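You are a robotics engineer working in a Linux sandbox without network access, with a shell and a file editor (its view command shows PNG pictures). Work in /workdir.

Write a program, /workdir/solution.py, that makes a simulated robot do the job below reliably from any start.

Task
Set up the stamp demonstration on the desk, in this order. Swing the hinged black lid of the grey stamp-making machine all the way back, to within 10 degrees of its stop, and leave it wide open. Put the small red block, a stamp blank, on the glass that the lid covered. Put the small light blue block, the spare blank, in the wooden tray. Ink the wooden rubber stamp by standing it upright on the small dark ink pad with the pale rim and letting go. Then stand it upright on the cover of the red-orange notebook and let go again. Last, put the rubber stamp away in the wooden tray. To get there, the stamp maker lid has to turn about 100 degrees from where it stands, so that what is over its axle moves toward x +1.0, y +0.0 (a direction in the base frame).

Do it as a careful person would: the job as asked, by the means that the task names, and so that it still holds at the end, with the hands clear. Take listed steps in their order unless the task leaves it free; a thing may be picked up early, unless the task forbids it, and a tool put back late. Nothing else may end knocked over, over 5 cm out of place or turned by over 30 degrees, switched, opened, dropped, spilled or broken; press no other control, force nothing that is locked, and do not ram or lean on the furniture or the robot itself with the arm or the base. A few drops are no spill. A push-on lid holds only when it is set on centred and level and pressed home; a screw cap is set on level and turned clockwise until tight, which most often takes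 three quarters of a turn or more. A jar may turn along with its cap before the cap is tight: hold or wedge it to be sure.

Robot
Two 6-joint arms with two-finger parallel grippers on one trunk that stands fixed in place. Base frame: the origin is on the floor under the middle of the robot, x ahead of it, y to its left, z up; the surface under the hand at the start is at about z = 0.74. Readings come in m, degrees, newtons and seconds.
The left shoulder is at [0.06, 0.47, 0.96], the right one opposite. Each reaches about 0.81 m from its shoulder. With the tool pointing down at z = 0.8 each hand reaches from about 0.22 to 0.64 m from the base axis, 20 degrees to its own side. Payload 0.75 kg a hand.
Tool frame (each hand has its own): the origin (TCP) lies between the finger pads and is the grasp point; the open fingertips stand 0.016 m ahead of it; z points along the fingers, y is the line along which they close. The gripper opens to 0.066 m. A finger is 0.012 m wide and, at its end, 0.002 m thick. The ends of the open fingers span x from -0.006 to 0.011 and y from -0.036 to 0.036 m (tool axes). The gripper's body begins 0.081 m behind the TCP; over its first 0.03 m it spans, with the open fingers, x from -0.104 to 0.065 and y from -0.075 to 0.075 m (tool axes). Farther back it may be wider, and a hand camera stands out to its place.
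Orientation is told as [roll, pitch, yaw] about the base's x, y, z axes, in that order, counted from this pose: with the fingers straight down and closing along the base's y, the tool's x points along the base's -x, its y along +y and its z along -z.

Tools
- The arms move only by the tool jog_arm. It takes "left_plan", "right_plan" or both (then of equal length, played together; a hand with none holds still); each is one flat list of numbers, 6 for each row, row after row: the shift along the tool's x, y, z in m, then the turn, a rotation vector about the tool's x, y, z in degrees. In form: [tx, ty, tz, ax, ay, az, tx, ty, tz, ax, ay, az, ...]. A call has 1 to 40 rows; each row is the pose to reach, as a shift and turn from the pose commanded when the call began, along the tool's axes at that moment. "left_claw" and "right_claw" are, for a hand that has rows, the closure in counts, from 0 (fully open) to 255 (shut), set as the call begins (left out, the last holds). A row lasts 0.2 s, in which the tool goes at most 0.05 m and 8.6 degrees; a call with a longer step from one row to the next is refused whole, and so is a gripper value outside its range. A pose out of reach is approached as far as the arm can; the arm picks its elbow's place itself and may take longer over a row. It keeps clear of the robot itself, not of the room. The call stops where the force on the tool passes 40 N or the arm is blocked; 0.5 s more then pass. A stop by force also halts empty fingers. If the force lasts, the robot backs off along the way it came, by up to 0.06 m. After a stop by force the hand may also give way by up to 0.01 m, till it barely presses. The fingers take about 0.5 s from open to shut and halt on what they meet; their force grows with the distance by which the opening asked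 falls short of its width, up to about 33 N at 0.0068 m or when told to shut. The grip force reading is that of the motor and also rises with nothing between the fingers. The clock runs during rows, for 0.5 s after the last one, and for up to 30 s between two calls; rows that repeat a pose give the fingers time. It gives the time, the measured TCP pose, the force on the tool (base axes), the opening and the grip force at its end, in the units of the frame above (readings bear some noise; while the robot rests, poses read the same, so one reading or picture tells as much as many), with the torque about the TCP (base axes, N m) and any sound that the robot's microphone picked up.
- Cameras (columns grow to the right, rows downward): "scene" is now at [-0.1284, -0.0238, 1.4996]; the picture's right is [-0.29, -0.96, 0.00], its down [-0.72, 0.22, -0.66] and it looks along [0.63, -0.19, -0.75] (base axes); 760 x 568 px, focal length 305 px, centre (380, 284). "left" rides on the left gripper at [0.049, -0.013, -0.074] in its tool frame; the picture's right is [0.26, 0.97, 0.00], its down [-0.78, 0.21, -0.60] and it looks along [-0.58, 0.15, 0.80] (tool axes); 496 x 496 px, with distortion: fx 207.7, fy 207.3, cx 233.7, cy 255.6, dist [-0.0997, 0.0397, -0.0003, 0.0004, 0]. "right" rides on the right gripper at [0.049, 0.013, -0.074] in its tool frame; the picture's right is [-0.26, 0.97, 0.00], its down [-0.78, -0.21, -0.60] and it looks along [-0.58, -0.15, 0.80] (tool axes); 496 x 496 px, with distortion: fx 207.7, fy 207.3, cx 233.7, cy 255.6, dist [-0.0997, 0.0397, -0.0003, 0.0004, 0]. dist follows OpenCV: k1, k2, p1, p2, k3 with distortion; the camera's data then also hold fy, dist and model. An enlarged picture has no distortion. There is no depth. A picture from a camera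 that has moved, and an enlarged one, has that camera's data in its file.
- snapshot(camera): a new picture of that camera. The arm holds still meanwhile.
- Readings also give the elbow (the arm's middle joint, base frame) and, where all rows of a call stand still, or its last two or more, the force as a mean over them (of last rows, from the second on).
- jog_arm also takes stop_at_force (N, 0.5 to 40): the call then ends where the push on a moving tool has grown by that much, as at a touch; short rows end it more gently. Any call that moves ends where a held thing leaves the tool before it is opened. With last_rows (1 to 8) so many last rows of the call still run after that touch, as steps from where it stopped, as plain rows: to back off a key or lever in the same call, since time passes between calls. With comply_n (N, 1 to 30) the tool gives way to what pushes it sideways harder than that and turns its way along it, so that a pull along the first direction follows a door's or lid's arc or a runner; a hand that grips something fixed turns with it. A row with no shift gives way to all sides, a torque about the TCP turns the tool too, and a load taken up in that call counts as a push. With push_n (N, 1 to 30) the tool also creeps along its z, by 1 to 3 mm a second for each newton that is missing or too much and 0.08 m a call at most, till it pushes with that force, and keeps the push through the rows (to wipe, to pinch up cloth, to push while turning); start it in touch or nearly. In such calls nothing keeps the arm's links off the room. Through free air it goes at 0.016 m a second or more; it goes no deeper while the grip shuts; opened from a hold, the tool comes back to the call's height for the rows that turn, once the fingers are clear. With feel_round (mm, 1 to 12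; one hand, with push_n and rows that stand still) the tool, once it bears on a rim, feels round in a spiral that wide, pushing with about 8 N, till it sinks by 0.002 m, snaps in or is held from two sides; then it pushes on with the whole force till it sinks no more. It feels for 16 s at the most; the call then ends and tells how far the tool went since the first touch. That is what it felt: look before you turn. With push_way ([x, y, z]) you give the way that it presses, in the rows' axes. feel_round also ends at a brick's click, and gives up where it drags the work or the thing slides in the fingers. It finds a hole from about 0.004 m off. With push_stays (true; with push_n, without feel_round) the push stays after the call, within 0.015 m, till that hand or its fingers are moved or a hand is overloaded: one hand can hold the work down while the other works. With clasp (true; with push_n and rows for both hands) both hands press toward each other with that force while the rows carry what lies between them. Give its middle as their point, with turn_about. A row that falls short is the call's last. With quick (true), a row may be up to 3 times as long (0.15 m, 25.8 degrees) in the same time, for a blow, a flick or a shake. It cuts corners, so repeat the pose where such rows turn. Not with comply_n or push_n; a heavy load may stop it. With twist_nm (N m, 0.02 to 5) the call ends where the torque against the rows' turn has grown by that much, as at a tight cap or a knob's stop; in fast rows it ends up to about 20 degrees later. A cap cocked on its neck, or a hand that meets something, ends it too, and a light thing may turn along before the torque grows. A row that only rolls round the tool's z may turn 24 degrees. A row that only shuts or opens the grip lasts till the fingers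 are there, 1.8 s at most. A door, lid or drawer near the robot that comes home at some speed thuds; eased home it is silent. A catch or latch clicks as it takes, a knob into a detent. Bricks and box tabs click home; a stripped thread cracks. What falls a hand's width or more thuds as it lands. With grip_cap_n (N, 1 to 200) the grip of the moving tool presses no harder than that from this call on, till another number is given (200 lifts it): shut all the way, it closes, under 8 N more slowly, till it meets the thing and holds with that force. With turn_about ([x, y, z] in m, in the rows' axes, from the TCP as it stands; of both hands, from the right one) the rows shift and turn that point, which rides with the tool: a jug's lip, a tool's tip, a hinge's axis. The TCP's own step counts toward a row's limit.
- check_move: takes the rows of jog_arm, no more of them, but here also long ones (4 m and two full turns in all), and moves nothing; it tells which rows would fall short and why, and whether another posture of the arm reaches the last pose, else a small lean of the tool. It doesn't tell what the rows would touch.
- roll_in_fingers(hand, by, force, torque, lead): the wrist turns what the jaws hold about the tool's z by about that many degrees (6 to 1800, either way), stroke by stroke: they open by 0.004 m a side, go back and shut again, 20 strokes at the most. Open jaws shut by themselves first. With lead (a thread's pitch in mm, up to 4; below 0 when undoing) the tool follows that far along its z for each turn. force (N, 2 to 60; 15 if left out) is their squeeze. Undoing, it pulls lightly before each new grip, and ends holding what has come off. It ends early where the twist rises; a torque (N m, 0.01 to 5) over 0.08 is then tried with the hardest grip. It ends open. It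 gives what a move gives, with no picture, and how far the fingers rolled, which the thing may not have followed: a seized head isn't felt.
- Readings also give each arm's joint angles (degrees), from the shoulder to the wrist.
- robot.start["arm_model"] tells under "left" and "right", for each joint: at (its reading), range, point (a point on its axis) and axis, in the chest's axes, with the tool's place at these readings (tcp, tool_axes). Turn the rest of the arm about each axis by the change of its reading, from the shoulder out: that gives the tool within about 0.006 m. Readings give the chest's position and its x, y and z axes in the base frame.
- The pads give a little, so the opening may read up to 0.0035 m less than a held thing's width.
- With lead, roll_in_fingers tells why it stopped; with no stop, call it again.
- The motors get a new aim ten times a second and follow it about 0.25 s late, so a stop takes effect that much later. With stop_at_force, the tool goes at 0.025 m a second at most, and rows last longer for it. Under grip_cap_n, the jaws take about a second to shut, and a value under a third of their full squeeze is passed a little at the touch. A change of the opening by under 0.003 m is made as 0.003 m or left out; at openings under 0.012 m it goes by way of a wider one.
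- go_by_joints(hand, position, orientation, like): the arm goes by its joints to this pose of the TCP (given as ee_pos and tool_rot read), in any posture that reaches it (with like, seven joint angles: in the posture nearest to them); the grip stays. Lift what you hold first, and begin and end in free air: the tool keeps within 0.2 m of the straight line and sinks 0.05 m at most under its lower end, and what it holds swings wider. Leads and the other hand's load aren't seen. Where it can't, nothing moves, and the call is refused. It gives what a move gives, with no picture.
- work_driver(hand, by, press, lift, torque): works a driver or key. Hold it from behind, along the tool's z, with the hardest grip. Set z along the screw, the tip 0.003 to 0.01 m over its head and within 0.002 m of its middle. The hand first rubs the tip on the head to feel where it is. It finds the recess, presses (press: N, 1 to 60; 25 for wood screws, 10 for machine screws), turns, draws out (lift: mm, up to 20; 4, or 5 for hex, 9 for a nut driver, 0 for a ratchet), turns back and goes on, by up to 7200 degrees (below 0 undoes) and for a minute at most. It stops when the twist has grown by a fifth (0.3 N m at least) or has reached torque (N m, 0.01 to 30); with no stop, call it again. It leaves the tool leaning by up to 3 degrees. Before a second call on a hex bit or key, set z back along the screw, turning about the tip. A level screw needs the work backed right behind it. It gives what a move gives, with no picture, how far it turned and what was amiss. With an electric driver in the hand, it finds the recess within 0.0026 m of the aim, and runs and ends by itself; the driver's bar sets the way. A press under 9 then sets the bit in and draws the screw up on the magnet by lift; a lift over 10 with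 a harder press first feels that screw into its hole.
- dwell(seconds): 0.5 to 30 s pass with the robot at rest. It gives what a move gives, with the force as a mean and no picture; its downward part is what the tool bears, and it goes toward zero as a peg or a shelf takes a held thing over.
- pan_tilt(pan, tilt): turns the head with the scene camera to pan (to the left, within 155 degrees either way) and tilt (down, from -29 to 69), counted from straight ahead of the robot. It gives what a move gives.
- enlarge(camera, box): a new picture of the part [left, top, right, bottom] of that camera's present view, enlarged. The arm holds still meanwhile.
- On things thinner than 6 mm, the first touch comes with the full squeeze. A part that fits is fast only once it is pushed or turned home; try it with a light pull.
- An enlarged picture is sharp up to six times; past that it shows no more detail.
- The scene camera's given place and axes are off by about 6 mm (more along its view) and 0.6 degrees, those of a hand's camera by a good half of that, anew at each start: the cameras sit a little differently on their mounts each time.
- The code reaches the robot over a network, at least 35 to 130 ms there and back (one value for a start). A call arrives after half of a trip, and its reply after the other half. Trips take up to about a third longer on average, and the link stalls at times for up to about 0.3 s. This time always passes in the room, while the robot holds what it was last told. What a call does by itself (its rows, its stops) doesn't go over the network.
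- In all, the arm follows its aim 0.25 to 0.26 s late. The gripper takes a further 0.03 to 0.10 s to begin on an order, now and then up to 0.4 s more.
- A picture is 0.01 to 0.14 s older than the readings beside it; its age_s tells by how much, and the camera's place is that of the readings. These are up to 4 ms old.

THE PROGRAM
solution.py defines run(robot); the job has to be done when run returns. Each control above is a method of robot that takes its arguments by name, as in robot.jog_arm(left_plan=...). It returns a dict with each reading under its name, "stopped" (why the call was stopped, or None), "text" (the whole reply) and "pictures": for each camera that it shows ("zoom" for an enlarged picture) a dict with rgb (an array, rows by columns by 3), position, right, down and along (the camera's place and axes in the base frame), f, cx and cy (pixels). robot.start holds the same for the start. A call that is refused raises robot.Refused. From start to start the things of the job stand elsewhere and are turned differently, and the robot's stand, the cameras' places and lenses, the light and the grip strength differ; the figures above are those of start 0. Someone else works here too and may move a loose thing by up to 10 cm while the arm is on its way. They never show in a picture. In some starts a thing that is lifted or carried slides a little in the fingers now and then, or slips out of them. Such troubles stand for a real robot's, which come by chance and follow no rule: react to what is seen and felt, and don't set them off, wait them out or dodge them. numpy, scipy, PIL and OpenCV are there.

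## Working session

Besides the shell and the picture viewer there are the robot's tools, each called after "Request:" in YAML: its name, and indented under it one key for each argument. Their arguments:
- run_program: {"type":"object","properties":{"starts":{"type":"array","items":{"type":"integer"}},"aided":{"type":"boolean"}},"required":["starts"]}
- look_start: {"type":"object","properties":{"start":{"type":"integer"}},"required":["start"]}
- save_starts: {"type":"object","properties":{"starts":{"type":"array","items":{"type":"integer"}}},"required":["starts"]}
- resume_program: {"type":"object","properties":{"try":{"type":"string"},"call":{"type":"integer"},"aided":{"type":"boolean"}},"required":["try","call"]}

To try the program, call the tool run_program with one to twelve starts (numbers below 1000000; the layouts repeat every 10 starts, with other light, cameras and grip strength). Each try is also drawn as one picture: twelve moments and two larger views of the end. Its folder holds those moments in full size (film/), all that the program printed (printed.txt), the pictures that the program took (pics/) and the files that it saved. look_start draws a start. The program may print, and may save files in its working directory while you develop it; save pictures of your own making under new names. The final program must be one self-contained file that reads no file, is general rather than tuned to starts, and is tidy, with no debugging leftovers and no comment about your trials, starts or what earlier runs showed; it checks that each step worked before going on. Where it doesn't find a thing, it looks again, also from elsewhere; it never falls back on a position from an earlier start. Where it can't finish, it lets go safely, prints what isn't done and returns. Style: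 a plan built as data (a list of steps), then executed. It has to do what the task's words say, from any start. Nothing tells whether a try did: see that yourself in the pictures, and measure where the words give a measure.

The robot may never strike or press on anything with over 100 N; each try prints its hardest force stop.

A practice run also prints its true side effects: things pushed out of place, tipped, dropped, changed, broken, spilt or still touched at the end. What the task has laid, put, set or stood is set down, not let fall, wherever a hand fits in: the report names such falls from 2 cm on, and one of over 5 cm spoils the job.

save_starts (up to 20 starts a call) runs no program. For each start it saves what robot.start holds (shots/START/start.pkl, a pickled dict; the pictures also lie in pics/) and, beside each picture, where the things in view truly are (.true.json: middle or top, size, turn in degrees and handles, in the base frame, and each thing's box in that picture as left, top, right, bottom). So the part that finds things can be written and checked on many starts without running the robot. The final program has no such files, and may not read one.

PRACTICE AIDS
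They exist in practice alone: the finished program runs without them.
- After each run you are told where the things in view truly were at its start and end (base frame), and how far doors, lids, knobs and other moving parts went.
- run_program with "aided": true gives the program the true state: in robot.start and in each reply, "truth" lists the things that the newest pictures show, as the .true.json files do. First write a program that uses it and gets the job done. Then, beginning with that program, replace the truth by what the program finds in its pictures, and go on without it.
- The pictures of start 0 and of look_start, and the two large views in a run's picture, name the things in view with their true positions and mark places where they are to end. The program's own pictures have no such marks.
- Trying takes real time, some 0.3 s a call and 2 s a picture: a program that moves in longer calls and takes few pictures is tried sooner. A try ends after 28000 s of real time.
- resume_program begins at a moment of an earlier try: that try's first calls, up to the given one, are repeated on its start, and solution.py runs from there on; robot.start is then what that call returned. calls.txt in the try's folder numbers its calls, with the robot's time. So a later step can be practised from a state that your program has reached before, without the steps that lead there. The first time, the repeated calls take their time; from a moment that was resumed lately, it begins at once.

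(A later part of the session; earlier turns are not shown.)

```bash
cd /workdir; cat src/c_vision.py
```

```text
# ----------------------------------------------------------------------------- seeing

# colour: (hue, its leeway, the chroma below which it counts as faint)
HUES = {"red": (25, 6, 12), "orange": (37, 5, 12), "brown": (50, 5, 10), "tan": (58, 6, 10),
        "yellow": (68, 6, 10), "blue": (-132, 14, 5)}
BODY_IN_VIEW = 0.87  # below this part of its height, a hand's picture shows the gripper's body


class View:
    """A picture without distortion, its colours measured against the picture's own greys."""

    def __init__(self, picture):
        self.read_pose = shift(*picture["position"])
        axes = np.column_stack([picture["right"], picture["down"], picture["along"]])
        self.read_pose[:3, :3] = Rotation.from_matrix(axes).as_matrix()
        self.focal, self.centre = picture["f"], np.array([picture["cx"], picture["cy"]], float)
        rgb = picture["rgb"].astype(np.float32)
        self.valid = np.ones(rgb.shape[:2], np.float32)
        if "dist" in picture:
            self.valid[int(BODY_IN_VIEW * len(rgb)):] = 0
            rgb = self.straighten(rgb, picture)
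        self.valid = cv2.erode(self.valid, np.ones((7, 7)), borderValue=0)
        red, green, blue = cv2.split(cv2.GaussianBlur(rgb, (0, 0), 0.7))
        self.light = (red + green + blue) / 3
        self.tint = self.against_grey(red - green + 1j * ((red + green) / 2 - blue))
        self.tones = {}

    def straighten(self, rgb, picture, border=25):
        lens = np.array([[self.focal, 0, picture["cx"]], [0, picture["fy"], picture["cy"]], [0, 0, 1]])
        self.centre = self.centre + border
        plain = np.array([[self.focal, 0, self.centre[0]], [0, self.focal, self.centre[1]], [0, 0, 1]])
        size = (rgb.shape[1] + 2 * border, rgb.shape[0] + 2 * border)
        maps = cv2.initUndistortRectifyMap(lens, np.array(picture["dist"]), None, plain, size, cv2.CV_32FC1)
        self.valid = cv2.remap(self.valid, *maps, cv2.INTER_NEAREST)
        return cv2.remap(rgb, *maps, cv2.INTER_CUBIC, borderMode=cv2.BORDER_REPLICATE)

    def against_grey(self, tint):
        """Take off the colour cast, which changes with brightness."""
        light, sample = self.light[::4, ::4].ravel() / 255, tint[::4, ::4].ravel()
        grey = np.abs(sample + 3 + 8j) < 30
        for leeway in (15, 9, 6):
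            curve = np.polyfit(light[grey], sample[grey], 2)
            grey = np.abs(sample - np.polyval(curve, light)) < leeway
        return tint - np.polyval(curve, np.clip(self.light / 255, *np.percentile(light[grey], (1, 99))))

    def tone(self, colour):
        """An image that is higher inside a patch of that colour than around it."""
        if colour not in self.tones:
            if colour in HUES:
                hue, leeway, faint = HUES[colour]
                tint = self.tint * np.exp(-1j * np.radians(hue))
                off = np.maximum(np.abs(tint.imag) - 1, 0) / np.maximum(tint.real, 1e-3)
                tone = np.maximum(tint.real, 0) / (1 + np.minimum(off / np.radians(leeway), 99) ** 4)
                if colour == "blue":
                    # Beside warm colours, its shaded sides look merely grey.
                    tone += np.clip(0.3 * tint.real, -2 * faint, 0)
            elif colour == "rimmed":
                # Only what is thin and pale counts.
                ground = cv2.morphologyEx(self.light, cv2.MORPH_OPEN, np.ones((13, 13)))
                tone = -60 * (self.light + 10) / (ground + 10)
            else:
                tone = self.light if colour == "lighter" else -self.light
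            self.tones[colour] = tone.astype(np.float32)
        return self.tones[colour]

    def contrast(self, colour, inner, outer):
        """How clearly tones inside and outside make an edge of that colour, from 0 to 1."""
        step, level = inner - outer, np.abs(inner) + np.abs(outer)
        if colour in HUES:
            return np.clip(step / (level + HUES[colour][2]) / 0.55, 0, 1)
        return np.interp(step / (level + 20), (0, 0.04, 0.13, 0.35), (0, 0.3, 0.65, 1))

    def pixels(self, points):
        """Where points of the camera's frame show."""
        return self.centre + self.focal * points[..., :2] / np.maximum(points[..., 2:], 1e-3)

    def shows(self, pixels):
        return read_at(self.valid, pixels) > 0.5


def read_at(image, pixels):
    spots = np.clip(pixels, -9, 9999).astype(np.float32).reshape(-1, pixels.shape[-2], 2)
    return cv2.remap(image, spots, None, cv2.INTER_LINEAR).reshape(pixels.shape[:-1])


@dataclass
class Screen:
    """What may hide a thing from a camera: boxes, and balls for the arms (base frame)."""
    camera: np.ndarray
    solids: list
    balls: np.ndarray

    def rays(self, points):
        rays = points @ self.camera[:3, :3].T
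        return unit(rays), np.linalg.norm(rays, axis=1)

    def behind_arms(self, points):
        """Which of these points of the camera's frame an arm hides."""
        (rays, length), centres = self.rays(points), self.balls[:, :3] - self.camera[:3, 3]
        along = rays @ centres.T
        miss = (centres**2).sum(1) - along**2 - self.balls[:, 3] ** 2
        return ((miss < 0) & (along > 0) & (along < length[:, None] + 0.004)).any(1)

    def behind_things(self, points):
        (rays, length), eye = self.rays(points), self.camera[:3, 3]
        hidden = np.zeros(len(points), bool)
        for solid in self.solids:
            axes = solid.pose[:3, :3]
            start, way = (eye - solid.pose[:3, 3]) @ axes, rays @ axes + 1e-12
            cuts = (np.array([-1, 1])[:, None, None] * (solid.half - 0.001) - start) / way
            enter, leave = cuts.min(0).max(1), cuts.max(0).min(1)
            hidden |= (enter < leave) & (enter > 0) & (enter < length - 0.003)
        return hidden


def hull_edge(view, pose, hull, count):
    """Points evenly along the outline of a hull, and the outline's outward normals."""
    flat = view.pixels(carry(pose, hull))
    ring = cv2.convexHull(flat.astype(np.float32), returnPoints=False)[:, 0]
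    sides = flat[np.roll(ring, -1)] - flat[ring]
    lengths = np.linalg.norm(sides, axis=1) + 1e-9
    normals = sides[:, ::-1] * (1, -1) / lengths[:, None]
    ends = np.cumsum(lengths)
    count = int(np.clip(ends[-1] / 3, 1, count))
    marks = (np.arange(count) + 0.5) * ends[-1] / count
    side = np.searchsorted(ends, marks)
    rest = ((ends[side] - marks) / lengths[side])[:, None]
    points = hull[ring][side] * rest + hull[np.roll(ring, -1)][side] * (1 - rest)
    return points, normals[side], (normals, (normals * flat[ring]).sum(1))


def patch_edges(view, pose, patch, count):
    """The stretches (points, outward normals) that bound a patch in the picture."""
    from_below = patch.sole is not None and invert(pose)[2, 3] < patch.sole[:, 2].max()
    edges = [hull_edge(view, pose, hull, count) for hull in patch.hulls + [patch.sole] * int(from_below)]
    for own, (spots, outward, _) in enumerate(edges):
        flat = view.pixels(carry(pose, spots))
        beyond = np.array([(flat @ sides.T - levels).max(1) for _, _, (sides, levels) in edges])
        if own < len(patch.hulls):
            keep = (np.delete(beyond, own, 0) > 1.5).all(0)
        else:
            keep, outward = (beyond < -2.5).any(0), -outward
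        if keep.any():
            yield spots[keep], outward[keep]


@dataclass
class Outline:
    """The part of a thing's outline that a camera should see; points are in the thing's frame.

    Of the whole outline, framed is the part in the picture and clear of the arms, and share
    the part that no other thing hides either.
    """
    points: np.ndarray
    normals: np.ndarray
    colours: np.ndarray
    share: float
    framed: float

    @classmethod
    def of(cls, view, expected, patches, screen, step=np.zeros(6), count=70):
        """The outline of the patches, a step away from their expected pose in the camera's frame."""
        pose = expected @ nudge(step)
        points, normals, colours, total, framed = [np.zeros((0, 3))], [np.zeros((0, 2))], [], 1, 0
        for patch in patches:
            seen = carry(pose, patch.hulls[0])
            if seen[:, 2].min() < 0.015:
                total += count
                continue
            if patch.facing is not None and unit(seen.mean(0)) @ pose[:3, :3] @ patch.facing > -0.2:
                continue
            for spots, outward in patch_edges(view, pose, patch, count):
                seen = carry(pose, spots)
                total += len(spots)
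                keep = view.shows(view.pixels(seen)) & ~screen.behind_arms(seen)
                framed += keep.sum()
                keep &= ~screen.behind_things(carry(expected, spots))
                points.append(spots[keep])
                normals.append(outward[keep])
                colours += [patch.colour] * keep.sum()
        return cls(np.vstack(points), np.vstack(normals), np.array(colours), len(colours) / total, framed / total)

    def usable(self):
        return len(self.points) >= 14 and self.share >= 0.2

    def best_shift(self, view, pixels, radius):
        """(score, shift in pixels) at which the outline lies best on the picture's edges."""
        stride = max(1.0, radius / 12)
        steps = np.arange(-12, 13)[np.abs(np.arange(-12, 13)) * stride <= radius + 0.5] * stride
        shifts = np.stack(np.meshgrid(steps, steps), -1).reshape(-1, 1, 2)
        score = np.zeros(len(shifts))
        for colour in set(self.colours):
            own = self.colours == colour
            spots, across = pixels[own] + shifts, self.normals[own] * (1.2 + 0.6 * stride)
            tone = view.tone(colour)
            edge = view.contrast(colour, read_at(tone, spots - across), read_at(tone, spots + across))
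            score += (edge * view.shows(spots)).sum(1) / len(pixels)
        best = np.argmax(score * (1 - 0.1 * (shifts[:, 0] ** 2).sum(1) / radius**2))
        return score[best], shifts[best, 0]

    def edges(self, view, pixels, radius):
        """For each point, the nearest good edge along its normal: (pixel, clearness)."""
        marks = np.arange(-2 * int(radius) - 6, 2 * int(radius) + 7) / 2
        spots = pixels[:, None] + marks[:, None] * self.normals[:, None]
        found, clear = np.zeros(len(pixels)), np.zeros(len(pixels))
        for colour in set(self.colours):
            own = self.colours == colour
            tone = read_at(view.tone(colour), spots[own])
            slope = tone[:, 2:-6] + tone[:, 3:-5] - tone[:, 5:-3] - tone[:, 6:-2]
            before, at, after = slope[:, :-2], slope[:, 1:-1], slope[:, 2:]
            edge = view.contrast(colour, tone[:, :-10], tone[:, 10:]) * (at >= before) * (at >= after)
            edge *= (at > 0.3 * (tone[:, :-10] - tone[:, 10:])) * view.shows(spots[own][:, 5:-5])
            pick = np.arange(own.sum()), (edge * np.exp(-0.7 * (marks[5:-5] / radius) ** 2)).argmax(1)
            bend = np.minimum(before[pick] - 2 * at[pick] + after[pick], -1e-6)
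            found[own] = marks[5:-5][pick[1]] + 0.25 * np.clip((before - after)[pick] / bend, -1, 1)
            clear[own] = edge[pick]
        return pixels + found[:, None] * self.normals, clear


def pixel_slopes(view, pose, points):
    """How the pixels of points move with a nudge of the pose: n x 2 x 6."""
    seen = carry(pose, points)
    by_point = np.concatenate([np.tile(np.eye(2), (len(seen), 1, 1)), -seen[:, :2, None] / seen[:, 2:, None]], 2)
    by_point = view.focal / seen[:, 2:, None] * by_point @ pose[:3, :3]
    return np.concatenate([by_point, np.cross(points[:, None], by_point)], 2)


@dataclass
class Fit:
    """A thing's pose in a picture, as a step from the expected one."""
    step: np.ndarray
    spread: np.ndarray
    support: float
    clearness: float
    share: float
    framed: float
    surprise: float

    @property
    def merit(self):
        return self.support * (0.6 + 0.4 * self.share) - 0.003 * self.surprise


def fit_outline(view, pose, spread, patches, screen, aligned=False):
    """Fit the patches to the picture, from an expected pose (camera frame) and its covariance.

    A pose that is aligned already lies about right on the picture, however uncertain it is.
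    """
    outline = Outline.of(view, pose, patches, screen)
    if not outline.usable():
        return None
    slopes = pixel_slopes(view, pose, outline.points)
    doubt = np.sqrt(np.einsum("nij,jk,nik->n", slopes, spread, slopes).mean())
    pixels = view.pixels(carry(pose, outline.points))
    if aligned:
        doubt = min(doubt, 0.13 * np.sqrt(pixels.var(0).sum()))
    _, offset = outline.best_shift(view, pixels, np.clip(2.5 * doubt, 3, 45))
    pixel = max(1.0, 0.0007 * view.focal / np.linalg.norm(pose[:3, 3]))

    # The seventh unknown is how far blur moves all edges outward, in pixels.
    prior = np.diag(np.full(7, 1 / 0.35**2))
    prior[:6, :6] = np.linalg.inv(spread)
    step = np.zeros(7)
    for radius in np.clip(doubt * np.array([1.0, 0.7, 0.4, 0.2, 0, 0]), 2.5 * pixel, 14 * pixel):
        found, clear = outline.edges(view, pixels + offset, radius)
        weight = (clear > 0.3) * clear * min(1, 16 / len(clear)) / (0.6 * pixel) ** 2
        miss = ((found - pixels - offset) * outline.normals).sum(1)
        for _ in range(3):
            trust = weight / (1 + (miss / (0.45 * radius)) ** 2) ** 2
            now = pose @ nudge(step[:6])
            slopes = np.einsum("ni,nij->nj", outline.normals, pixel_slopes(view, now, outline.points))
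            slopes = np.c_[slopes, np.ones(len(slopes))]
            miss = ((found - view.pixels(carry(now, outline.points))) * outline.normals).sum(1) - step[6]
            sureness = prior + slopes.T @ (slopes * trust[:, None])
            change = np.linalg.solve(sureness, slopes.T @ (trust * miss) - prior @ step)
            step, miss = step + change, miss - slopes @ change
        support = np.mean((clear > 0.3) * np.exp(-0.5 * (miss / (1.2 * pixel)) ** 4))
        outline, offset = Outline.of(view, pose, patches, screen, step[:6]), 0
        if not outline.usable():
            return None
        pixels = view.pixels(carry(pose @ nudge(step[:6]), outline.points))
    return Fit(step[:6], np.linalg.inv(sureness)[:6, :6], support, clear.mean(), outline.share,
               outline.framed, step @ prior @ step)


CELL = 0.002


def level_grid(height, cell):
    """Points in rows and columns all over the desk, at that height."""
    xs, ys = np.meshgrid(np.arange(0.12, 0.88, cell), np.arange(-0.62, 0.5, cell))
    return np.stack([xs, ys, np.full_like(xs, height)], -1)


def peaks(merit, least):
    """The indices of the local peaks, the highest first."""
    tops = (merit > least) & (merit == cv2.dilate(merit, np.ones((9, 9))))
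    return tuple(np.argwhere(tops)[np.argsort(-merit[tops])].T)


def blobs(view, screen, colour, size, height):
    """Places on a level plane where the picture has a spot of that colour and size, the best first."""
    places = level_grid(height, 2 * CELL)
    pixels = view.pixels(carry(invert(screen.camera), places))
    tone, shown = read_at(view.tone(colour), pixels), view.shows(pixels).astype(np.float32)
    near, wide = (cv2.GaussianBlur(tone * shown, (0, 0), size * k / CELL)
                  / (cv2.GaussianBlur(shown, (0, 0), size * k / CELL) + 1e-6) for k in (0.15, 0.4))
    return places[peaks((near - wide) / HUES[colour][2] * shown, 0.25)]


def pale_frames(view, screen, half, height):
    """Poses on a level plane at which a thin pale line frames a plain rectangle, the best first."""
    places = level_grid(height, CELL)
    seen = carry(invert(screen.camera), places)
    pixels, few = view.pixels(seen), seen[::3, ::3].reshape(-1, 3)
    free = ~(screen.behind_arms(few) | screen.behind_things(few)).reshape(seen[::3, ::3].shape[:2])
    shown = view.shows(pixels) * cv2.resize(free.astype(np.float32), seen.shape[1::-1])
    light = np.log(np.maximum(read_at(view.light, pixels), 0) + 10)
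    lines = np.minimum(cv2.morphologyEx(light, cv2.MORPH_TOPHAT, np.ones((7, 7))) / 0.25, 1) * shown
    spots = np.stack(np.meshgrid(*[np.arange(-26, 27) * CELL] * 2), -1)
    angles, merits = np.arange(0, 180, 6), []
    for angle in angles:
        outside = (np.abs(spots @ turn("z", angle)[:2, :2]) - half).max(-1)
        rim, inside = (part / part.sum() for part in (np.exp(-(outside / 0.002 - 1) ** 2), outside < -0.004))
        merits.append(cv2.filter2D(lines, -1, rim - inside) / np.maximum(cv2.filter2D(shown, -1, rim), 0.55))
    best = peaks(np.max(merits, 0), 0.12)
    return moved(turn("z", angles[np.argmax(merits, 0)[best]]), places[best])
```

```bash
cd /workdir; cat src/c_world.py
```

```text
# ----------------------------------------------------------------------------- what is known

def variances(shifts, turns):
    """A covariance for a nudge, from its spread in metres and in degrees."""
    return np.diag(np.r_[np.broadcast_to(shifts, 3), np.radians(np.broadcast_to(turns, 3))] ** 2)


HEAD_ERROR = variances((0.004, 0.004, 0.007), 0.5)
MOUNT_ERROR = variances(0.0025, 0.35)
JOINT_ERROR = np.diag(np.radians([1.5, 1.5, 1.5, 3.5, 2.0, 2.0]) ** 2)
HAND_PLAY = variances(0.002, 0.5)
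IN_FINGERS = variances((0.003, 0.0015, 0.003), (3, 7, 3))
SURE = 0.82  # until a thing has been seen with this merit, each picture is searched for a better fit


def on_surface(pose, shifts, degrees, lean=0.3):
    """The covariance of a thing that rests on a level surface, in its own axes."""
    axes = np.kron(np.eye(2), pose[:3, :3])
    return axes.T @ variances((shifts, shifts, 0.0003 + 0.0003 * lean), (lean, lean, degrees)) @ axes


def has_moved(before, now):
    step = step_between(before, now)
    return np.linalg.norm(step[:3]) > 0.015 or np.linalg.norm(step[3:]) > np.radians(15)


def lies_over(top, half, point):
    return (np.abs(carry(invert(top), point[None])[0, :2]) < half).all()


def in_good_view(view, screen, name, place):
    """Whether a thing at that place is near enough, and seen steeply enough, to be judged."""
    ray = screen.camera[:3, 3] - place
    far = np.linalg.norm(ray)
    return far / view.focal < 0.0022 and ray[2] / far > THINGS[name].least_slant


def convincing(thing, fit):
    """Whether a fit is good enough to take it for a thing whose place was not known."""
    if fit is None or fit.share < 0.35 or fit.surprise > 20:
        return False
    if thing.coloured:
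        return fit.support > 0.68 + 0.35 * (1 - fit.share)
    return fit.framed > 0.85 and fit.support > 0.75 and fit.clearness > 0.62


def in_fingers(pose):
    """The covariance, in its own axes, of a thing that may have slid from that pose in the tool."""
    axes = np.kron(np.eye(2), pose[:3, :3].T)
    axes[:3, 3:] = pose[:3, :3].T @ np.cross(np.eye(3), pose[:3, 3]).T
    return axes @ IN_FINGERS @ axes.T


class World:
    """The things' poses and the errors of arms and cameras, kept in one Kalman filter.

    Each entry of the state has six numbers: joint offsets (radians) or a nudge of a pose.
    A held thing's pose is kept in the frame of the tool that holds it.
    """

    def __init__(self, robot):
        self.robot, self.readings = robot, robot.start
        errors = {"scene": HEAD_ERROR}
        for side in SHOULDERS:
            errors.update({side: MOUNT_ERROR, f"{side} joints": JOINT_ERROR, f"{side} play": HAND_PLAY})
        self.slot = {key: slice(6 * i, 6 * i + 6) for i, key in enumerate([*errors, *THINGS])}
        self.state = np.zeros(6 * len(self.slot))
        self.spread = np.zeros((len(self.state), len(self.state)))
        for key, error in errors.items():
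            self.forget(key, error)
        self.poses, self.holder, self.lid = {}, {}, 0.0
        self.evidence = {}  # the merit of the best fit that speaks for each pose
        self.lost = {}  # where things were last seen that may have fallen since
        self.failures = []  # tool poses at which picking up or setting down went wrong
        self.head = View(robot.start["pictures"]["scene"])
        self.last_look = {side: self.read_tool(side) for side in SHOULDERS}
        self.mounts = {side: invert(self.read_tool(side)) @ View(robot.start["pictures"][side]).read_pose
                       for side in SHOULDERS}

    def forget(self, key, spread):
        slot = self.slot[key]
        self.spread[slot, :] = self.spread[:, slot] = self.state[slot] = 0
        self.spread[slot, slot] = spread

    def loosen(self, key, spread):
        self.spread[self.slot[key], self.slot[key]] += spread

    # the arms

    def read_tool(self, side):
        pose = shift(*self.readings[f"{side}_ee_pos"])
        pose[:3, :3] = Rotation.from_euler("xyz", self.readings[f"{side}_tool_rot"], degrees=True).as_matrix()
        return pose @ POINTING_DOWN

    def true_tool(self, side, reading, state):
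        joints = joints_for(side, reading) + np.degrees(state[self.slot[f"{side} joints"]])
        return links(side, joints)[1] @ nudge(state[self.slot[f"{side} play"]])

    def tool(self, side):
        return self.true_tool(side, self.read_tool(side), self.state)

    def read_joints_for(self, side, tools):
        """What the arm's joints read when its tool truly has these poses."""
        joints = joints_for(side, tools @ invert(nudge(self.state[self.slot[f"{side} play"]])))
        return joints - np.degrees(self.state[self.slot[f"{side} joints"]])

    def arm_balls(self, side):
        tool = self.tool(side)
        fingers = finger_balls(self.readings[f"{side}_finger_gap"])
        fingers = np.vstack([fingers, fingers * (0, 1, 1, 1)]) + (0, 0, 0, 0.002)
        elbow = links(side, joints_for(side, tool))[0]
        return [np.c_[carry(pose, balls[:, :3]), balls[:, 3]]
                for pose, balls in ((tool, fingers), (tool, HAND_BALLS), (elbow, FOREARM_BALLS))]

    # the things

    def pose(self, name):
        return self.tool(self.holder[name]) @ self.poses[name] if name in self.holder else self.poses[name]

    def stance(self, name):
        return THINGS[name].stance(self.pose(name))

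    def held_by(self, side):
        return next((name for name, holder in self.holder.items() if holder == side), None)

    def take_hold(self, name, side):
        self.poses[name] = invert(self.tool(side)) @ self.poses[name]
        self.holder[name] = side
        self.lost.pop(name, None)
        self.forget(name, in_fingers(self.poses[name]))

    def let_go(self, name):
        """The thing is taken to settle on whatever lies under it."""
        rest = THINGS[name].rest_near(self.pose(name))
        foot = self.pose(name) @ invert(rest)
        del self.holder[name]
        heading = np.degrees(np.arctan2(foot[1, 0], foot[0, 0]))
        self.poses[name] = shift(*foot[:2, 3], self.level_under(name, foot[:3, 3])) @ turn("z", heading) @ rest
        self.forget(name, on_surface(self.poses[name], 0.004, 6))
        self.evidence[name] = SURE

    def lose(self, name):
        self.lost[name] = np.r_[self.pose(name)[:2, 3], DESK + 0.02]
        self.holder.pop(name, None)
        del self.poses[name], self.evidence[name]

    def layout(self):
        return {name: pose for name, pose in self.poses.items() if name not in self.holder}

    def confirm(self, layout):
        """Make sure that the things are still as they were when a move was planned."""
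        for name, pose in self.layout().items():
            if name not in layout or has_moved(layout[name], pose):
                raise Trouble(f"the {name} has been moved")

    def lid_pose(self, angle):
        return self.poses["stamp maker"] @ HINGE @ turn("y", angle) @ invert(HINGE)

    def solids(self, *but):
        solids = [solid.at(self.pose(name)) for name in self.poses if name not in but
                  for solid in THINGS[name].solids]
        if "stamp maker" in self.poses and "lid" not in but:
            solids += [solid.at(self.lid_pose(self.lid)) for solid in LID_SOLIDS + [LID_HANDLE]]
        return solids

    def obstacles(self, name, pose):
        """The solids around a thing at that pose, and those that lie no higher than its foot."""
        foot = THINGS[name].corners(pose)[:, 2].min()
        around, below = [ROBOT_BOARD], [DESK_SOLID]
        for solid in self.solids(name):
            (below if solid.corners()[:, 2].max() < foot + 0.004 else around).append(solid)
        return around, below

    def tops(self, but):
        """(pose, half size) of the level tops of the things, the highest first."""
        return [(self.poses[name] @ pose, half) for name, pose, half in TOPS if name in self.poses and name != but]

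    def surfaces(self, name):
        """The tops on which the thing may rest."""
        desk = [(shift(z=DESK), np.array([np.inf, np.inf]))]
        return self.tops(name) + desk if isinstance(THINGS[name], Portable) else desk

    def level_under(self, name, point):
        return next(top[2, 3] for top, half in self.surfaces(name) if lies_over(top, half, point))

    def patches(self, name):
        if name != "stamp maker":
            return THINGS[name].patches
        return THINGS[name].patches + (LID_FRONT if self.lid == 0 else [GLASS_PATCH])

    # looking

    def look(self, side, *wanted):
        """Look with a hand's camera."""
        return self.observe(side, View(self.robot.snapshot(camera=side)["pictures"][side]), wanted)

    def close_up(self, point, half):
        """An enlarged picture of the head's camera that shows this much around a point."""
        seen = carry(invert(self.head.read_pose), np.array([point]))[0]
        size = np.array(self.head.valid.shape[::-1])
        reach = np.minimum(self.head.focal * half / seen[2] * size / size[1], size / 2)
        middle = np.clip(self.head.pixels(seen), reach, size - reach)
        box = np.r_[middle - reach, middle + reach].round().astype(int).tolist()
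        return View(self.robot.enlarge(camera="scene", box=box)["pictures"]["zoom"])

    def glance(self, point, *wanted, half=0.2):
        """Look at a place with the head's camera."""
        return self.observe("scene", self.close_up(point, half), wanted)

    def measure_lid(self):
        """Find the angle at which the lid's outline lies best on the head's picture."""
        view = self.close_up((self.poses["stamp maker"] @ HINGE)[:3, 3], 0.23)
        self.observe("scene", view)
        screen = self.screen("scene", view, "lid")
        angles, scores = np.arange(0.0, LID_STOP + 6), []
        for angle in angles:
            pose = invert(screen.camera) @ self.lid_pose(angle)
            patches = LID_PATCHES + (LID_FRONT if angle < 45 else [])
            outline = Outline.of(view, pose, patches, screen, count=200)
            pixels = view.pixels(carry(pose, outline.points))
            scores.append(outline.best_shift(view, pixels, 1)[0] if outline.usable() else 0)
        print("lid scores", np.round(scores[::10], 2), np.round(scores[84:], 2), "best", angles[np.argmax(scores)], max(scores), self.truth_lid())  # DEV
        if max(scores) < 0.3:
            raise Trouble("the lid is not to be seen")
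        self.lid = angles[np.argmax(scores)]
        return self.lid

    def camera_pose(self, camera, view, state):
        error = nudge(state[self.slot[camera]])
        if camera == "scene":
            return view.read_pose @ error
        mount = self.mounts[camera]
        return self.true_tool(camera, view.read_pose @ invert(mount), state) @ mount @ error

    def screen(self, camera, view, name):
        own = () if name == "stamp maker" else (name,)
        solids = [solid for solid in [ROBOT_BOARD.at(shift(0.004))] + self.solids(*own) if solid.opaque]
        balls = [part for side in SHOULDERS for part in self.arm_balls(side)[:1 if side == camera else 3]]
        return Screen(self.camera_pose(camera, view, self.state), solids, np.vstack(balls))

    def expect(self, camera, view, name, pose):
        """The thing's pose in the camera's frame, and how that changes with the state."""
        def seen(state):
            own = pose @ nudge(state[self.slot[name]])
            if self.holder.get(name) == camera:
                return invert(self.mounts[camera] @ nudge(state[self.slot[camera]])) @ own
            if name in self.holder:
                own = self.true_tool(self.holder[name], self.read_tool(self.holder[name]), state) @ own
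            return invert(self.camera_pose(camera, view, state)) @ own

        expected, slopes = seen(self.state), np.zeros((6, len(self.state)))
        for key, slot in self.slot.items():
            if key == name or key.split()[0] in (camera, self.holder.get(name)):
                for i in range(slot.start, slot.stop):
                    state = self.state.copy()
                    state[i] += 1e-5
                    slopes[:, i] = step_between(expected, seen(state)) / 1e-5
        return expected, slopes

    def learn(self, slopes, expected_spread, fit):
        gain = self.spread @ slopes.T @ np.linalg.inv(expected_spread)
        self.state += gain @ fit.step
        self.spread -= gain @ (expected_spread - fit.spread) @ gain.T
        for name in self.poses:
            self.poses[name] = self.poses[name] @ nudge(self.state[self.slot[name]])
            self.state[self.slot[name]] = 0

    def track(self, camera, view, name):
        """Refine a thing's pose.  True if it is there, False if it is not, None if that does not show."""
        screen, patches = self.screen(camera, view, name), self.patches(name)
        if not Outline.of(view, invert(screen.camera) @ self.pose(name), patches, screen).usable():
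            return None
        if not in_good_view(view, screen, name, self.pose(name)[:3, 3]):
            return None
        expected, slopes = self.expect(camera, view, name, self.poses[name])
        spread = slopes @ self.spread @ slopes.T + variances(0.0004, 0.3)
        fit = fit_outline(view, expected, spread, patches, screen)
        self.note(camera, view, name, expected, fit)  # DEV
        if fit is None:
            return None
        movable = name != "stamp maker"
        trust = fit.support if fit.surprise < (14 if movable else 30) else 0
        if movable and trust < 0.8:
            pose = self.poses[name]
            slack = 8 * in_fingers(pose) if name in self.holder else on_surface(pose, 0.02, 8)
            refit = fit_outline(view, expected, spread + slack, patches, screen)
            if convincing(THINGS[name], refit) and refit.support > trust + 0.12:
                self.note(camera, view, name + " (refit)", expected, refit)  # DEV
                self.loosen(name, slack)
                fit, spread, trust, self.evidence[name] = refit, spread + slack, refit.support, 0
        if trust > 0.55:
            self.learn(slopes, spread, fit)
            self.evidence[name] = max(self.evidence[name], fit.merit)
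            return True
        return False if trust < 0.3 and fit.share > 0.4 else None

    def stances(self, name):
        """The turns in which a thing may be found on a level top."""
        upright, *others = THINGS[name].rests()
        stances = [turn("z", angle) @ upright for angle in range(0, THINGS[name].symmetry, 12)]
        if name in self.lost:
            stances += [turn("z", angle) @ rest for rest in others for angle in range(0, 360, 15)]
        return stances

    def guesses_by_colour(self, view, screen, name, plausible):
        """Poses at which the picture may show the thing, the likeliest first."""
        eye, to_camera = screen.camera[:3, 3], invert(screen.camera)
        patch = THINGS[name].patches[0]
        mark = np.vstack(patch.hulls)
        size, middle = np.ptp(mark, axis=0)[:2].mean(), (mark.min(0) + mark.max(0)) / 2
        places = []
        for blob in blobs(view, screen, patch.colour, size, DESK + middle[2]):
            for top, half in self.surfaces(name):
                spot = eye + (blob - eye) * (top[2, 3] + middle[2] - eye[2]) / (blob - eye)[2]
                if lies_over(top, half, spot):
                    places += [(spot - eye, top[2, 3])] if plausible(spot) else []
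                    break
        guesses = []
        for (ray, level), stance in itertools.product(places[:5], self.stances(name)):
            pose = moved(stance, level * UP)
            centre = carry(pose, middle[None])[0]
            pose = moved(pose, eye + ray * (centre[2] - eye[2]) / ray[2] - centre)
            outline = Outline.of(view, to_camera @ pose, self.patches(name), screen, count=36)
            if outline.usable():
                pixels = view.pixels(carry(to_camera @ pose, outline.points))
                score, offset = outline.best_shift(view, pixels, 0.3 * size * view.focal / np.linalg.norm(ray))
                aside = screen.camera[:3, :2] @ offset / view.focal * (ray @ screen.camera[:3, 2])
                aside -= (ray + aside) * aside[2] / (ray + aside)[2]
                guesses.append((score * outline.share ** 0.3, moved(pose, aside)))
        guesses = [pose for score, pose in sorted(guesses, key=lambda guess: -guess[0]) if score > 0.25]
        return guesses[:18 if name in self.lost else 6]

    def guesses_by_rim(self, view, screen, name, plausible):
        """Poses on the bare desk at which the picture may show the thing's pale rim."""
        corner = THINGS[name].patches[0].hulls[0].max(0)
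        return [pose @ shift(z=-corner[2]) for pose in pale_frames(view, screen, corner[:2], DESK + corner[2])
                if plausible(pose[:3, 3])
                and not any(lies_over(top, half + 0.02, pose[:3, 3]) for top, half in self.tops(name))][:14]

    def search(self, camera, view, name, near=None, merit=0.0):
        """Look all over the picture, or near a point, for a fit of more than that merit; True if there is one."""
        thing, screen, best = THINGS[name], self.screen(camera, view, name), None
        lean = 7 if name in self.lost and isinstance(thing, Portable) else 0.3

        def plausible(spot):
            return (in_good_view(view, screen, name, spot)
                    and (near is None or np.linalg.norm((spot - near)[:2]) < 0.16)
                    and all(solid.gap_to(spot) > 0 for solid in screen.solids))

        guesses = self.guesses_by_colour if thing.coloured else self.guesses_by_rim
        for pose in guesses(view, screen, name, plausible):
            expected, slopes = self.expect(camera, view, name, pose)
            loose, others = on_surface(pose, 0.02, 10, lean), slopes.copy()
            others[:, self.slot[name]] = 0
            spread = others @ self.spread @ others.T + loose + variances(0.0004, 0.3)
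            fit = fit_outline(view, expected, spread, self.patches(name), screen, aligned=True)
            tumbled = 0.04 * (pose[2, 2] < 0.5)
            if convincing(thing, fit) and fit.merit - tumbled > merit:
                merit, best = fit.merit - tumbled, (pose, loose, slopes, spread, fit)
        self.note(camera, view, name + " (search)", best and self.expect(camera, view, name, best[0])[0], best and best[4])  # DEV
        if best is None:
            return False
        self.poses[name], loose, slopes, spread, fit = best
        self.evidence[name] = fit.merit
        self.forget(name, loose)
        self.learn(slopes, spread, fit)
        return True

    def observe(self, camera, view, wanted=()):
        """Bring all that the picture shows up to date; gives what track gave for each thing."""
        if camera in SHOULDERS:
            self.allow_play(camera)
        found = {}
        for name in THINGS:
            if name in self.holder:
                self.loosen(name, 0.1 * in_fingers(self.poses[name]))
            elif name in self.poses and name != "stamp maker":
                self.loosen(name, on_surface(self.poses[name], 0.0005, 0.5))
        for name in sorted(self.poses, key=SURE_FIRST.index):
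            found[name] = self.track(camera, view, name)
        for name in SURE_FIRST:
            if name in self.holder:
                continue
            evidence = self.evidence.get(name, 0)
            if evidence < SURE:
                found[name] = self.search(camera, view, name, merit=evidence + 0.03) or found.get(name)
            missed = not found[name] if name in wanted else found[name] is False and name != "stamp maker"
            if missed and name in self.poses:
                found[name] = self.search(camera, view, name, self.poses[name][:3, 3]) or found[name]
        return found

    def allow_play(self, side):
        """The farther an arm has gone since its last look, the less its play is known."""
        step = step_between(self.last_look[side], self.read_tool(side))
        self.last_look[side] = self.read_tool(side)
        kept = np.exp(-0.05 - np.linalg.norm(step[:3]) / 0.15 - np.linalg.norm(step[3:]) / 0.7)
        slot = self.slot[f"{side} play"]
        self.state[slot] *= kept
        self.spread[slot, :] *= kept
        self.spread[:, slot] *= kept
        self.loosen(f"{side} play", (1 - kept**2) * HAND_PLAY)
```

```bash
cd /workdir; cat src/d_planner.py src/e_motion.py
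```

```text
# ----------------------------------------------------------------------------- planning

HOVER = 0.07
GRIP_OPENINGS = (0.066, 0.054)


def spheres(pose, balls):
    centres = carry(pose, balls[:, :3])
    return centres, np.broadcast_to(balls[:, 3], centres.shape[:-1])


def least_gap(solids, centres, radii):
    return np.min([(solid.gap_to(centres) - radii).min(-1) for solid in solids], axis=0)


def arm_gap(side, joints, opening, solids, sag=0.0):
    """How far forearm, hand and fingers stay from the solids, for each posture."""
    elbow, tool = links(side, joints)
    hand = spheres(moved(tool, -sag * UP), np.vstack([finger_balls(opening), HAND_BALLS]))
    return np.minimum(least_gap(solids, *hand), least_gap(solids, *spheres(elbow, FOREARM_BALLS)))


def tightness(gap, least, ample):
    """The cost of a gap: 0 from ample on, steep below least, and soon infinite."""
    cost = 3 * np.clip((ample - gap) / (ample - least), 0, None) ** 2 + 3000 * np.clip(least - gap, 0, None)
    return np.where(gap < least - 0.006, np.inf, cost)


def way_out(tool):
    """The direction in which the hand comes to a thing on the desk and leaves it."""
    return unit(UP - 0.5 * tool[..., :3, 2])


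def backed(tool, length):
    return moved(tool, way_out(tool) * length)


def visit_cost(side, tools, opening, solids, floors):
    """The cost of coming down to each tool pose: strain on the arm and nearness to things."""
    stages = np.stack([backed(tools, back) for back in (0, HOVER / 3, HOVER)])
    joints = joints_for(side, stages)
    cost = strain(joints).max(0)
    free = np.isfinite(cost)
    if free.any():
        around = arm_gap(side, joints[:, free], opening, solids).min(0)
        below = arm_gap(side, joints[0, free], opening, floors)
        cost[free] += tightness(around, 0.003, 0.022) + tightness(below, 0.002, 0.008)
    return cost


@dataclass
class Grip:
    """A way to take a thing: the hand, its pose in the thing's frame, and its opening."""
    side: str
    grasp: np.ndarray
    opening: float
    cost: float
    joints: np.ndarray


def detour(start, end):
    """A small cost for turning the joints far."""
    return np.abs(end - start).max(-1) / 500


def failed_before(world, tools):
    """A cost for tool poses much like those at which something has gone wrong."""
    cost = np.zeros(tools.shape[:-2])
    for tool in world.failures:
        apart = np.linalg.norm(tools[..., :3, 3] - tool[:3, 3], axis=-1) / 0.03
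        turned = np.linalg.norm(tools[..., :3, :3] - tool[:3, :3], axis=(-1, -2)) / 0.4
        cost += np.exp(-apart**2 - turned**2)
    return cost


def grips_for(world, name, side, pose):
    """The ways in which a hand can take the thing at that pose, the best first."""
    grasps, costs = map(np.array, zip(*THINGS[name].grasps(pose)))
    solids, floors = world.obstacles(name, pose)
    tools = pose @ grasps
    joints = joints_for(side, tools)
    costs += detour(joints_for(side, world.tool(side)), joints) + failed_before(world, tools)
    options = np.array([costs + visit_cost(side, tools, opening, solids, floors) + 0.8 * rank
                        for rank, opening in enumerate(GRIP_OPENINGS)])
    best, opening = options.min(0), options.argmin(0)
    return [Grip(side, grasps[i], GRIP_OPENINGS[opening[i]], best[i], joints[i])
            for i in np.argsort(best) if np.isfinite(best[i])]


def best_landing(world, name, grips, spots):
    """(cost, grip, spot) of the cheapest way to set the thing on one of the (pose, cost) spots."""
    best = (np.inf, None, None)
    if not grips or not spots:
        return best
    side = grips[0].side
    poses, spot_costs = map(np.array, zip(*spots))
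    tools = poses[None] @ np.array([grip.grasp for grip in grips])[:, None]
    joints = joints_for(side, tools)
    base = np.array([grip.cost + detour(grip.joints, own) for grip, own in zip(grips, joints)])
    base += spot_costs + failed_before(world, tools)
    bound = (base + strain(joints)).ravel()
    solids, floors = world.obstacles(name, poses[0])
    for batch in np.array_split(np.argsort(bound), len(bound) // 400 + 1):
        if bound[batch[0]] >= best[0]:
            break
        g, s = np.unravel_index(batch, base.shape)
        cost = base[g, s] + visit_cost(side, tools[g, s], THINGS[name].release, solids, floors)
        i = cost.argmin()
        if cost[i] < best[0]:
            best = (cost[i], grips[g[i]], poses[s[i]])
    return best


def cheapest(world, name, grips, spots):
    """The best landing of all, given a list of grips for each hand."""
    return min((best_landing(world, name, own[:150], spots) for own in grips), key=lambda way: way[0])


def vias(side, joints):
    """Postures with the hand higher up, or drawn in toward the shoulder as well."""
    tool = links(side, joints)[1]
    inward = unit((SHOULDERS[side] - tool)[:3, 3] * (1, 1, 0))
    tools = [moved(tool, lift * UP + draw * inward)
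             for lift in (0, 0.03, 0.06, 0.1, 0.15, 0.22, 0.32) for draw in (0, 0.08, 0.16, 0.24)]
    postures = np.tile(joints, (len(tools), 1))
    postures[:, 1:3] = joints_for(side, np.array(tools))[:, 1:3]
    postures[:, 4] -= (postures - joints)[:, 1:3].sum(1) * np.cos(np.radians(joints[3]))
    return np.clip(postures, np.minimum(JOINT_LOW + 3, joints), np.maximum(JOINT_HIGH - 3, joints))


def route(side, start, goal, opening, solids, load=None):
    """Postures from start to goal that keep clear of the solids; a load is carried low."""
    def gaps(joints):
        gap = arm_gap(side, joints, opening, solids, sag=0.012)
        if load is not None:
            tool = moved(links(side, joints)[1], -0.012 * UP)
            gap = np.minimum(gap, least_gap(solids, *spheres(tool, load)))
        return gap

    ways = np.array([[start, *middle, goal] for middle in itertools.product(vias(side, start), vias(side, goal))])
    efforts = np.linalg.norm(np.diff(ways, axis=1)[..., :3], axis=-1).sum(1) / 60
    if load is not None:
        efforts += 10 * links(side, ways)[1][..., 2, 3].max(1)
    ends = links(side, np.array([start, goal]))[1][:, None, :3, 3]
    end_gaps = gaps(np.array([start, goal]))[:, None] - 0.003
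    best_cost, best = np.inf, None
    for effort, knots in zip(np.sort(efforts), ways[np.argsort(efforts)]):
        if effort >= best_cost:
            break
        path = np.vstack([np.linspace(a, b, int(np.abs(b - a).max() / 2.5) + 2)[1:]
                          for a, b in zip(knots, knots[1:])])
        from_ends = np.linalg.norm(links(side, path)[1][:, :3, 3] - ends, axis=-1)
        tight = tightness(gaps(path), np.minimum(0.008, (end_gaps + 0.3 * from_ends).min(0)), 0.03)
        cost = effort + 4 * tight.mean() + tight.max()
        if cost < best_cost:
            best_cost, best = cost, path
    if best is None:
        raise Trouble(f"no clear way for the {side} arm")
    return best


@dataclass
class Site:
    """A level rectangle on a support, with the offsets from its middle at which a thing may go."""
    label: str
    support: str
    top: np.ndarray
    half: np.ndarray
    offsets: list
    ample: float

    def frame(self, world):
        return world.pose(self.support) @ self.top

    def margin(self, name, pose):
        """How far a thing stays inside the rectangle; its pose is in the rectangle's frame."""
        return (self.half - np.abs(THINGS[name].corners(pose)[:, :2])).min()

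    def spots(self, world, name):
        """(pose, cost) for standing the thing here; the middle is liked best."""
        spots, stance = [], world.stance(name)
        for (x, y), angle in itertools.product(self.offsets, range(0, 360, 10)):
            pose = shift(x, y) @ turn("z", angle) @ stance
            cost = tightness(self.margin(name, pose), 0.005, self.ample) + np.hypot(x, y) / 0.1
            if np.isfinite(cost):
                spots.append((self.frame(world) @ pose, float(cost)))
        return spaced(world, name, spots, 0.005, 0.03, beside=self.support)

    def bears(self, world, name):
        """Whether the thing stands here as it should."""
        pose = invert(self.frame(world)) @ world.pose(name)
        foot = pose @ invert(world.stance(name))
        return self.margin(name, pose) > -0.003 and abs(foot[2, 3]) < 0.005 and foot[2, 2] > 0.98


def spaced(world, name, spots, least, ample, beside=None):
    """The spots, priced by their nearness to other things."""
    solids = [ROBOT_BOARD] + world.solids(name, beside)
    gaps = least_gap(solids, *spheres(np.array([pose for pose, _ in spots]), THINGS[name].balls))
    return [(pose, cost + extra) for (pose, cost), extra in zip(spots, tightness(gaps, least, ample))
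            if np.isfinite(extra)]


def stretch(side, pose):
    """A rough cost for how far an arm has to reach for a thing at that pose."""
    far = np.linalg.norm(SHOULDERS[side][:2, 3] - pose[:2, 3])
    return (max(far - 0.52, 0) / 0.07) ** 2


def nearer_hand(pose):
    return "left" if pose[1, 3] > 0 else "right"


def desk_spots(world, name, side, stance, room=0.05):
    """Free spots on the desk from which the given hand can take the thing again."""
    places = [shift(x, y, DESK) for x in np.arange(0.26, 0.43, 0.025) for y in np.arange(-0.4, 0.301, 0.025)]
    spots = [(place @ turn("z", angle) @ stance, stretch(side, place) + (max(0.29 - place[0, 3], 0) / 0.04) ** 2)
             for place in places if stretch(side, place) < 6 for angle in range(0, 360, 30)]
    return spaced(world, name, spots, 0.3 * room, room)


def free_grips(world, name, side):
    """The ways in which a hand could hold the thing, if it had the choice."""
    grasps = sorted(THINGS[name].grasps(world.stance(name)), key=lambda grasp: grasp[1])
    return [Grip(side, grasp, 0, cost, joints_for(side, world.tool(side))) for grasp, cost in grasps]


@dataclass
class Stroke:
    """A way to swing the lid: the tool follows a point of it, from that far behind, up to an angle."""
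    point: np.ndarray
    behind: float
    until: float
    opening: float
    hover: float

    def tools(self, world, side, angles, pitch, swing):
        """Tool poses on the point; the fingers are one above the other."""
        roll = -90 if side == "right" else 90
        tools = world.pose("stamp maker") @ turn("y", 90 + pitch) @ turn("z", roll) @ turn("y", -swing)
        tools[:, :3, 3] = (world.lid_pose(angles) @ self.point)[:, :3, 3]
        return tools @ shift(z=-self.behind)

    def plan(self, world):
        """The hand that does it best, and its lean: pitch and swing at the start and at the end."""
        angles = np.linspace(world.lid, self.until, 9)
        solids = [DESK_SOLID, ROBOT_BOARD] + world.solids("lid")
        walls = [[wall.at(world.lid_pose(angle)) for wall in LID_SOLIDS[1:]] for angle in angles[[0, -1]]]
        best = (np.inf, None, None)
        for side, *lean in itertools.product(SHOULDERS, *[range(-16, 33, 8), (0, 10, 20)] * 2):
            tools = self.tools(world, side, angles, *np.linspace(lean[:2], lean[2:], len(angles)).T)
            joints = joints_for(side, np.vstack([tools[:1] @ shift(z=-self.hover), tools]))
            cost = strain(joints).max() + np.sum((np.subtract(lean, (20, 5, 20, 10)) / 35) ** 2)
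            if cost < best[0]:
                cost += tightness(arm_gap(side, joints, self.opening, solids).min(), 0.003, 0.022)
                for wall, posture in zip(walls, (joints[:2], joints[-1:])):
                    cost += tightness(arm_gap(side, posture, 0.6 * self.opening, wall).min(), -0.004, 0.012)
                best = min(best, (cost, side, lean), key=lambda option: option[0])
        if best[1] is None:
            raise Trouble("no arm reaches the lid")
        return best[1:]

    def path(self, world, side, lean):
        angles = np.linspace(world.lid, self.until, 30)
        return list(self.tools(world, side, angles, *np.linspace(lean[:2], lean[2:], len(angles)).T))


LIFT_BY_BAR = Stroke(LID_BAR, behind=0.003, until=86, opening=0.034, hover=0.05)
PUSH_HOME = Stroke(LID_INSIDE, behind=0.016, until=LID_STOP + 1, opening=0.0, hover=0.1)


# ----------------------------------------------------------------------------- moving

# When a joint turns back, its aim has to cross this band before friction lets it follow.
FRICTION_BAND = np.array([0.3, 1.8, 0.5, 0.3, 0.45, 0.5])


class Arm:
    """One arm.  It takes true tool poses and leads the joints' aims by what they lag."""

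    def __init__(self, robot, world, side):
        self.robot, self.world, self.side = robot, world, side
        self.commanded = world.read_tool(side)
        self.heading = np.zeros(6)

    @property
    def tool(self):
        return self.world.tool(self.side)

    @property
    def gap(self):
        return self.world.readings[f"{self.side}_finger_gap"]

    def play(self, rows, **options):
        """Command these poses, a row each; False if the arm was stopped."""
        for first in range(0, len(rows), 40):
            part = rows[first:first + 40]
            steps = np.array([step_between(self.commanded, pose) for pose in part])
            plan = np.c_[steps[:, :3], np.degrees(steps[:, 3:])].ravel().tolist()
            reply = self.robot.jog_arm(**{f"{self.side}_plan": plan}, **options)
            self.world.readings, self.commanded = reply, part[-1]
            self.trace(reply, part)  # DEV
            if reply["stopped"]:
                self.commanded, self.heading = self.world.read_tool(self.side), np.zeros(6)
            held = self.world.held_by(self.side)
            if held and self.gap < 0.008:
                self.world.lose(held)
                raise Trouble(f"the {held} slipped out of the fingers")
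            if reply["stopped"]:
                return False
        return True

    def aims(self, path):
        """The poses to command so that the joints go along a path of readings."""
        now, aim = joints_for(self.side, np.array([self.world.read_tool(self.side), self.commanded]))
        bias, aims = aim - now - self.heading * FRICTION_BAND / 2, []
        for step, joints in zip(np.diff(np.vstack([now, path]), axis=0), path):
            self.heading = np.clip(self.heading + step / 0.2, -1, 1)
            bias = bias * np.exp(-np.abs(step).max() / 40)
            aims.append(joints + bias + self.heading * FRICTION_BAND / 2)
        aims = np.array(aims)
        aims[:, 2] = np.maximum(aims[:, 2], ELBOW_KINK + 3)
        return list(links(self.side, aims)[1])

    def follow(self, tools, pace=0.012):
        """Go through the true tool poses, with rows at most pace apart."""
        rows, last = [], self.commanded
        aims = self.aims(self.world.read_joints_for(self.side, np.array(tools)))
        for aim, beyond in zip(aims, aims[1:] + [None]):
            if beyond is None or len(line(last, beyond, pace)) > 1:
                rows += line(last, aim, pace)
                last = aim
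        return self.play(rows + [last])

    def travel(self, goal, pace=0.035):
        """Go round whatever is in the way to a tool pose in free air."""
        held = self.world.held_by(self.side)
        load = None
        if held:
            balls = THINGS[held].balls
            load = np.c_[carry(self.world.poses[held], balls[:, :3]), balls[:, 3]]
        solids = [DESK_SOLID, ROBOT_BOARD] + self.world.solids(held)
        start, end = joints_for(self.side, np.array([self.tool, goal]))
        path = route(self.side, start, end, self.gap, solids, load)
        if not self.follow(links(self.side, path)[1], pace):
            raise Trouble(f"the {self.side} arm was stopped on its way")

    def reach(self, goal, tries=1):
        """Go straight to a near tool pose, and again for what the soft joints leave."""
        for _ in range(1 + tries):
            if distance(self.tool, goal) > 0.0025 and not self.follow(line(self.tool, goal, 0.003)):
                return False
        return distance(self.tool, goal) < 0.012

    def slide(self, vector):
        """Go straight by that much, or as far as the arm reaches."""
        tools = np.array(line(self.tool, moved(self.tool, vector), 0.003))
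        within = np.logical_and.accumulate(joints_for(self.side, tools)[:, 2] > ELBOW_KINK + 7)
        if within.any():
            self.follow(tools[within])

    def touch_down(self, level):
        """Lower the hand, to about that level, until what it holds stands and stops it."""
        stalls = 0
        for _ in range(7):
            before = self.tool[2, 3]
            self.slide(-0.004 * UP)
            after = self.tool[2, 3]
            print("      down", round((before - after) * 1000, 1), "left", round((after - level) * 1000, 1))  # DEV
            stalls = stalls + 1 if before - after < 0.0016 else 0
            if stalls == 3 or stalls and after < level + 0.002 * stalls:
                return

    def open_to(self, opening, rows=2, **options):
        claw = int(round(255 * np.clip(1 - opening / FULL_GAP, 0, 1)))
        self.play([self.commanded] * rows, **{f"{self.side}_claw": claw}, **options)

    def park(self):
        """Wait high up and to the side, out of the other arm's way and the head's view."""
        rest = moved(SHOULDERS[self.side], (0.26, 0, 0.14)) @ POINTING_DOWN
        if distance(self.tool, rest) > 0.1:
            self.travel(rest)
```

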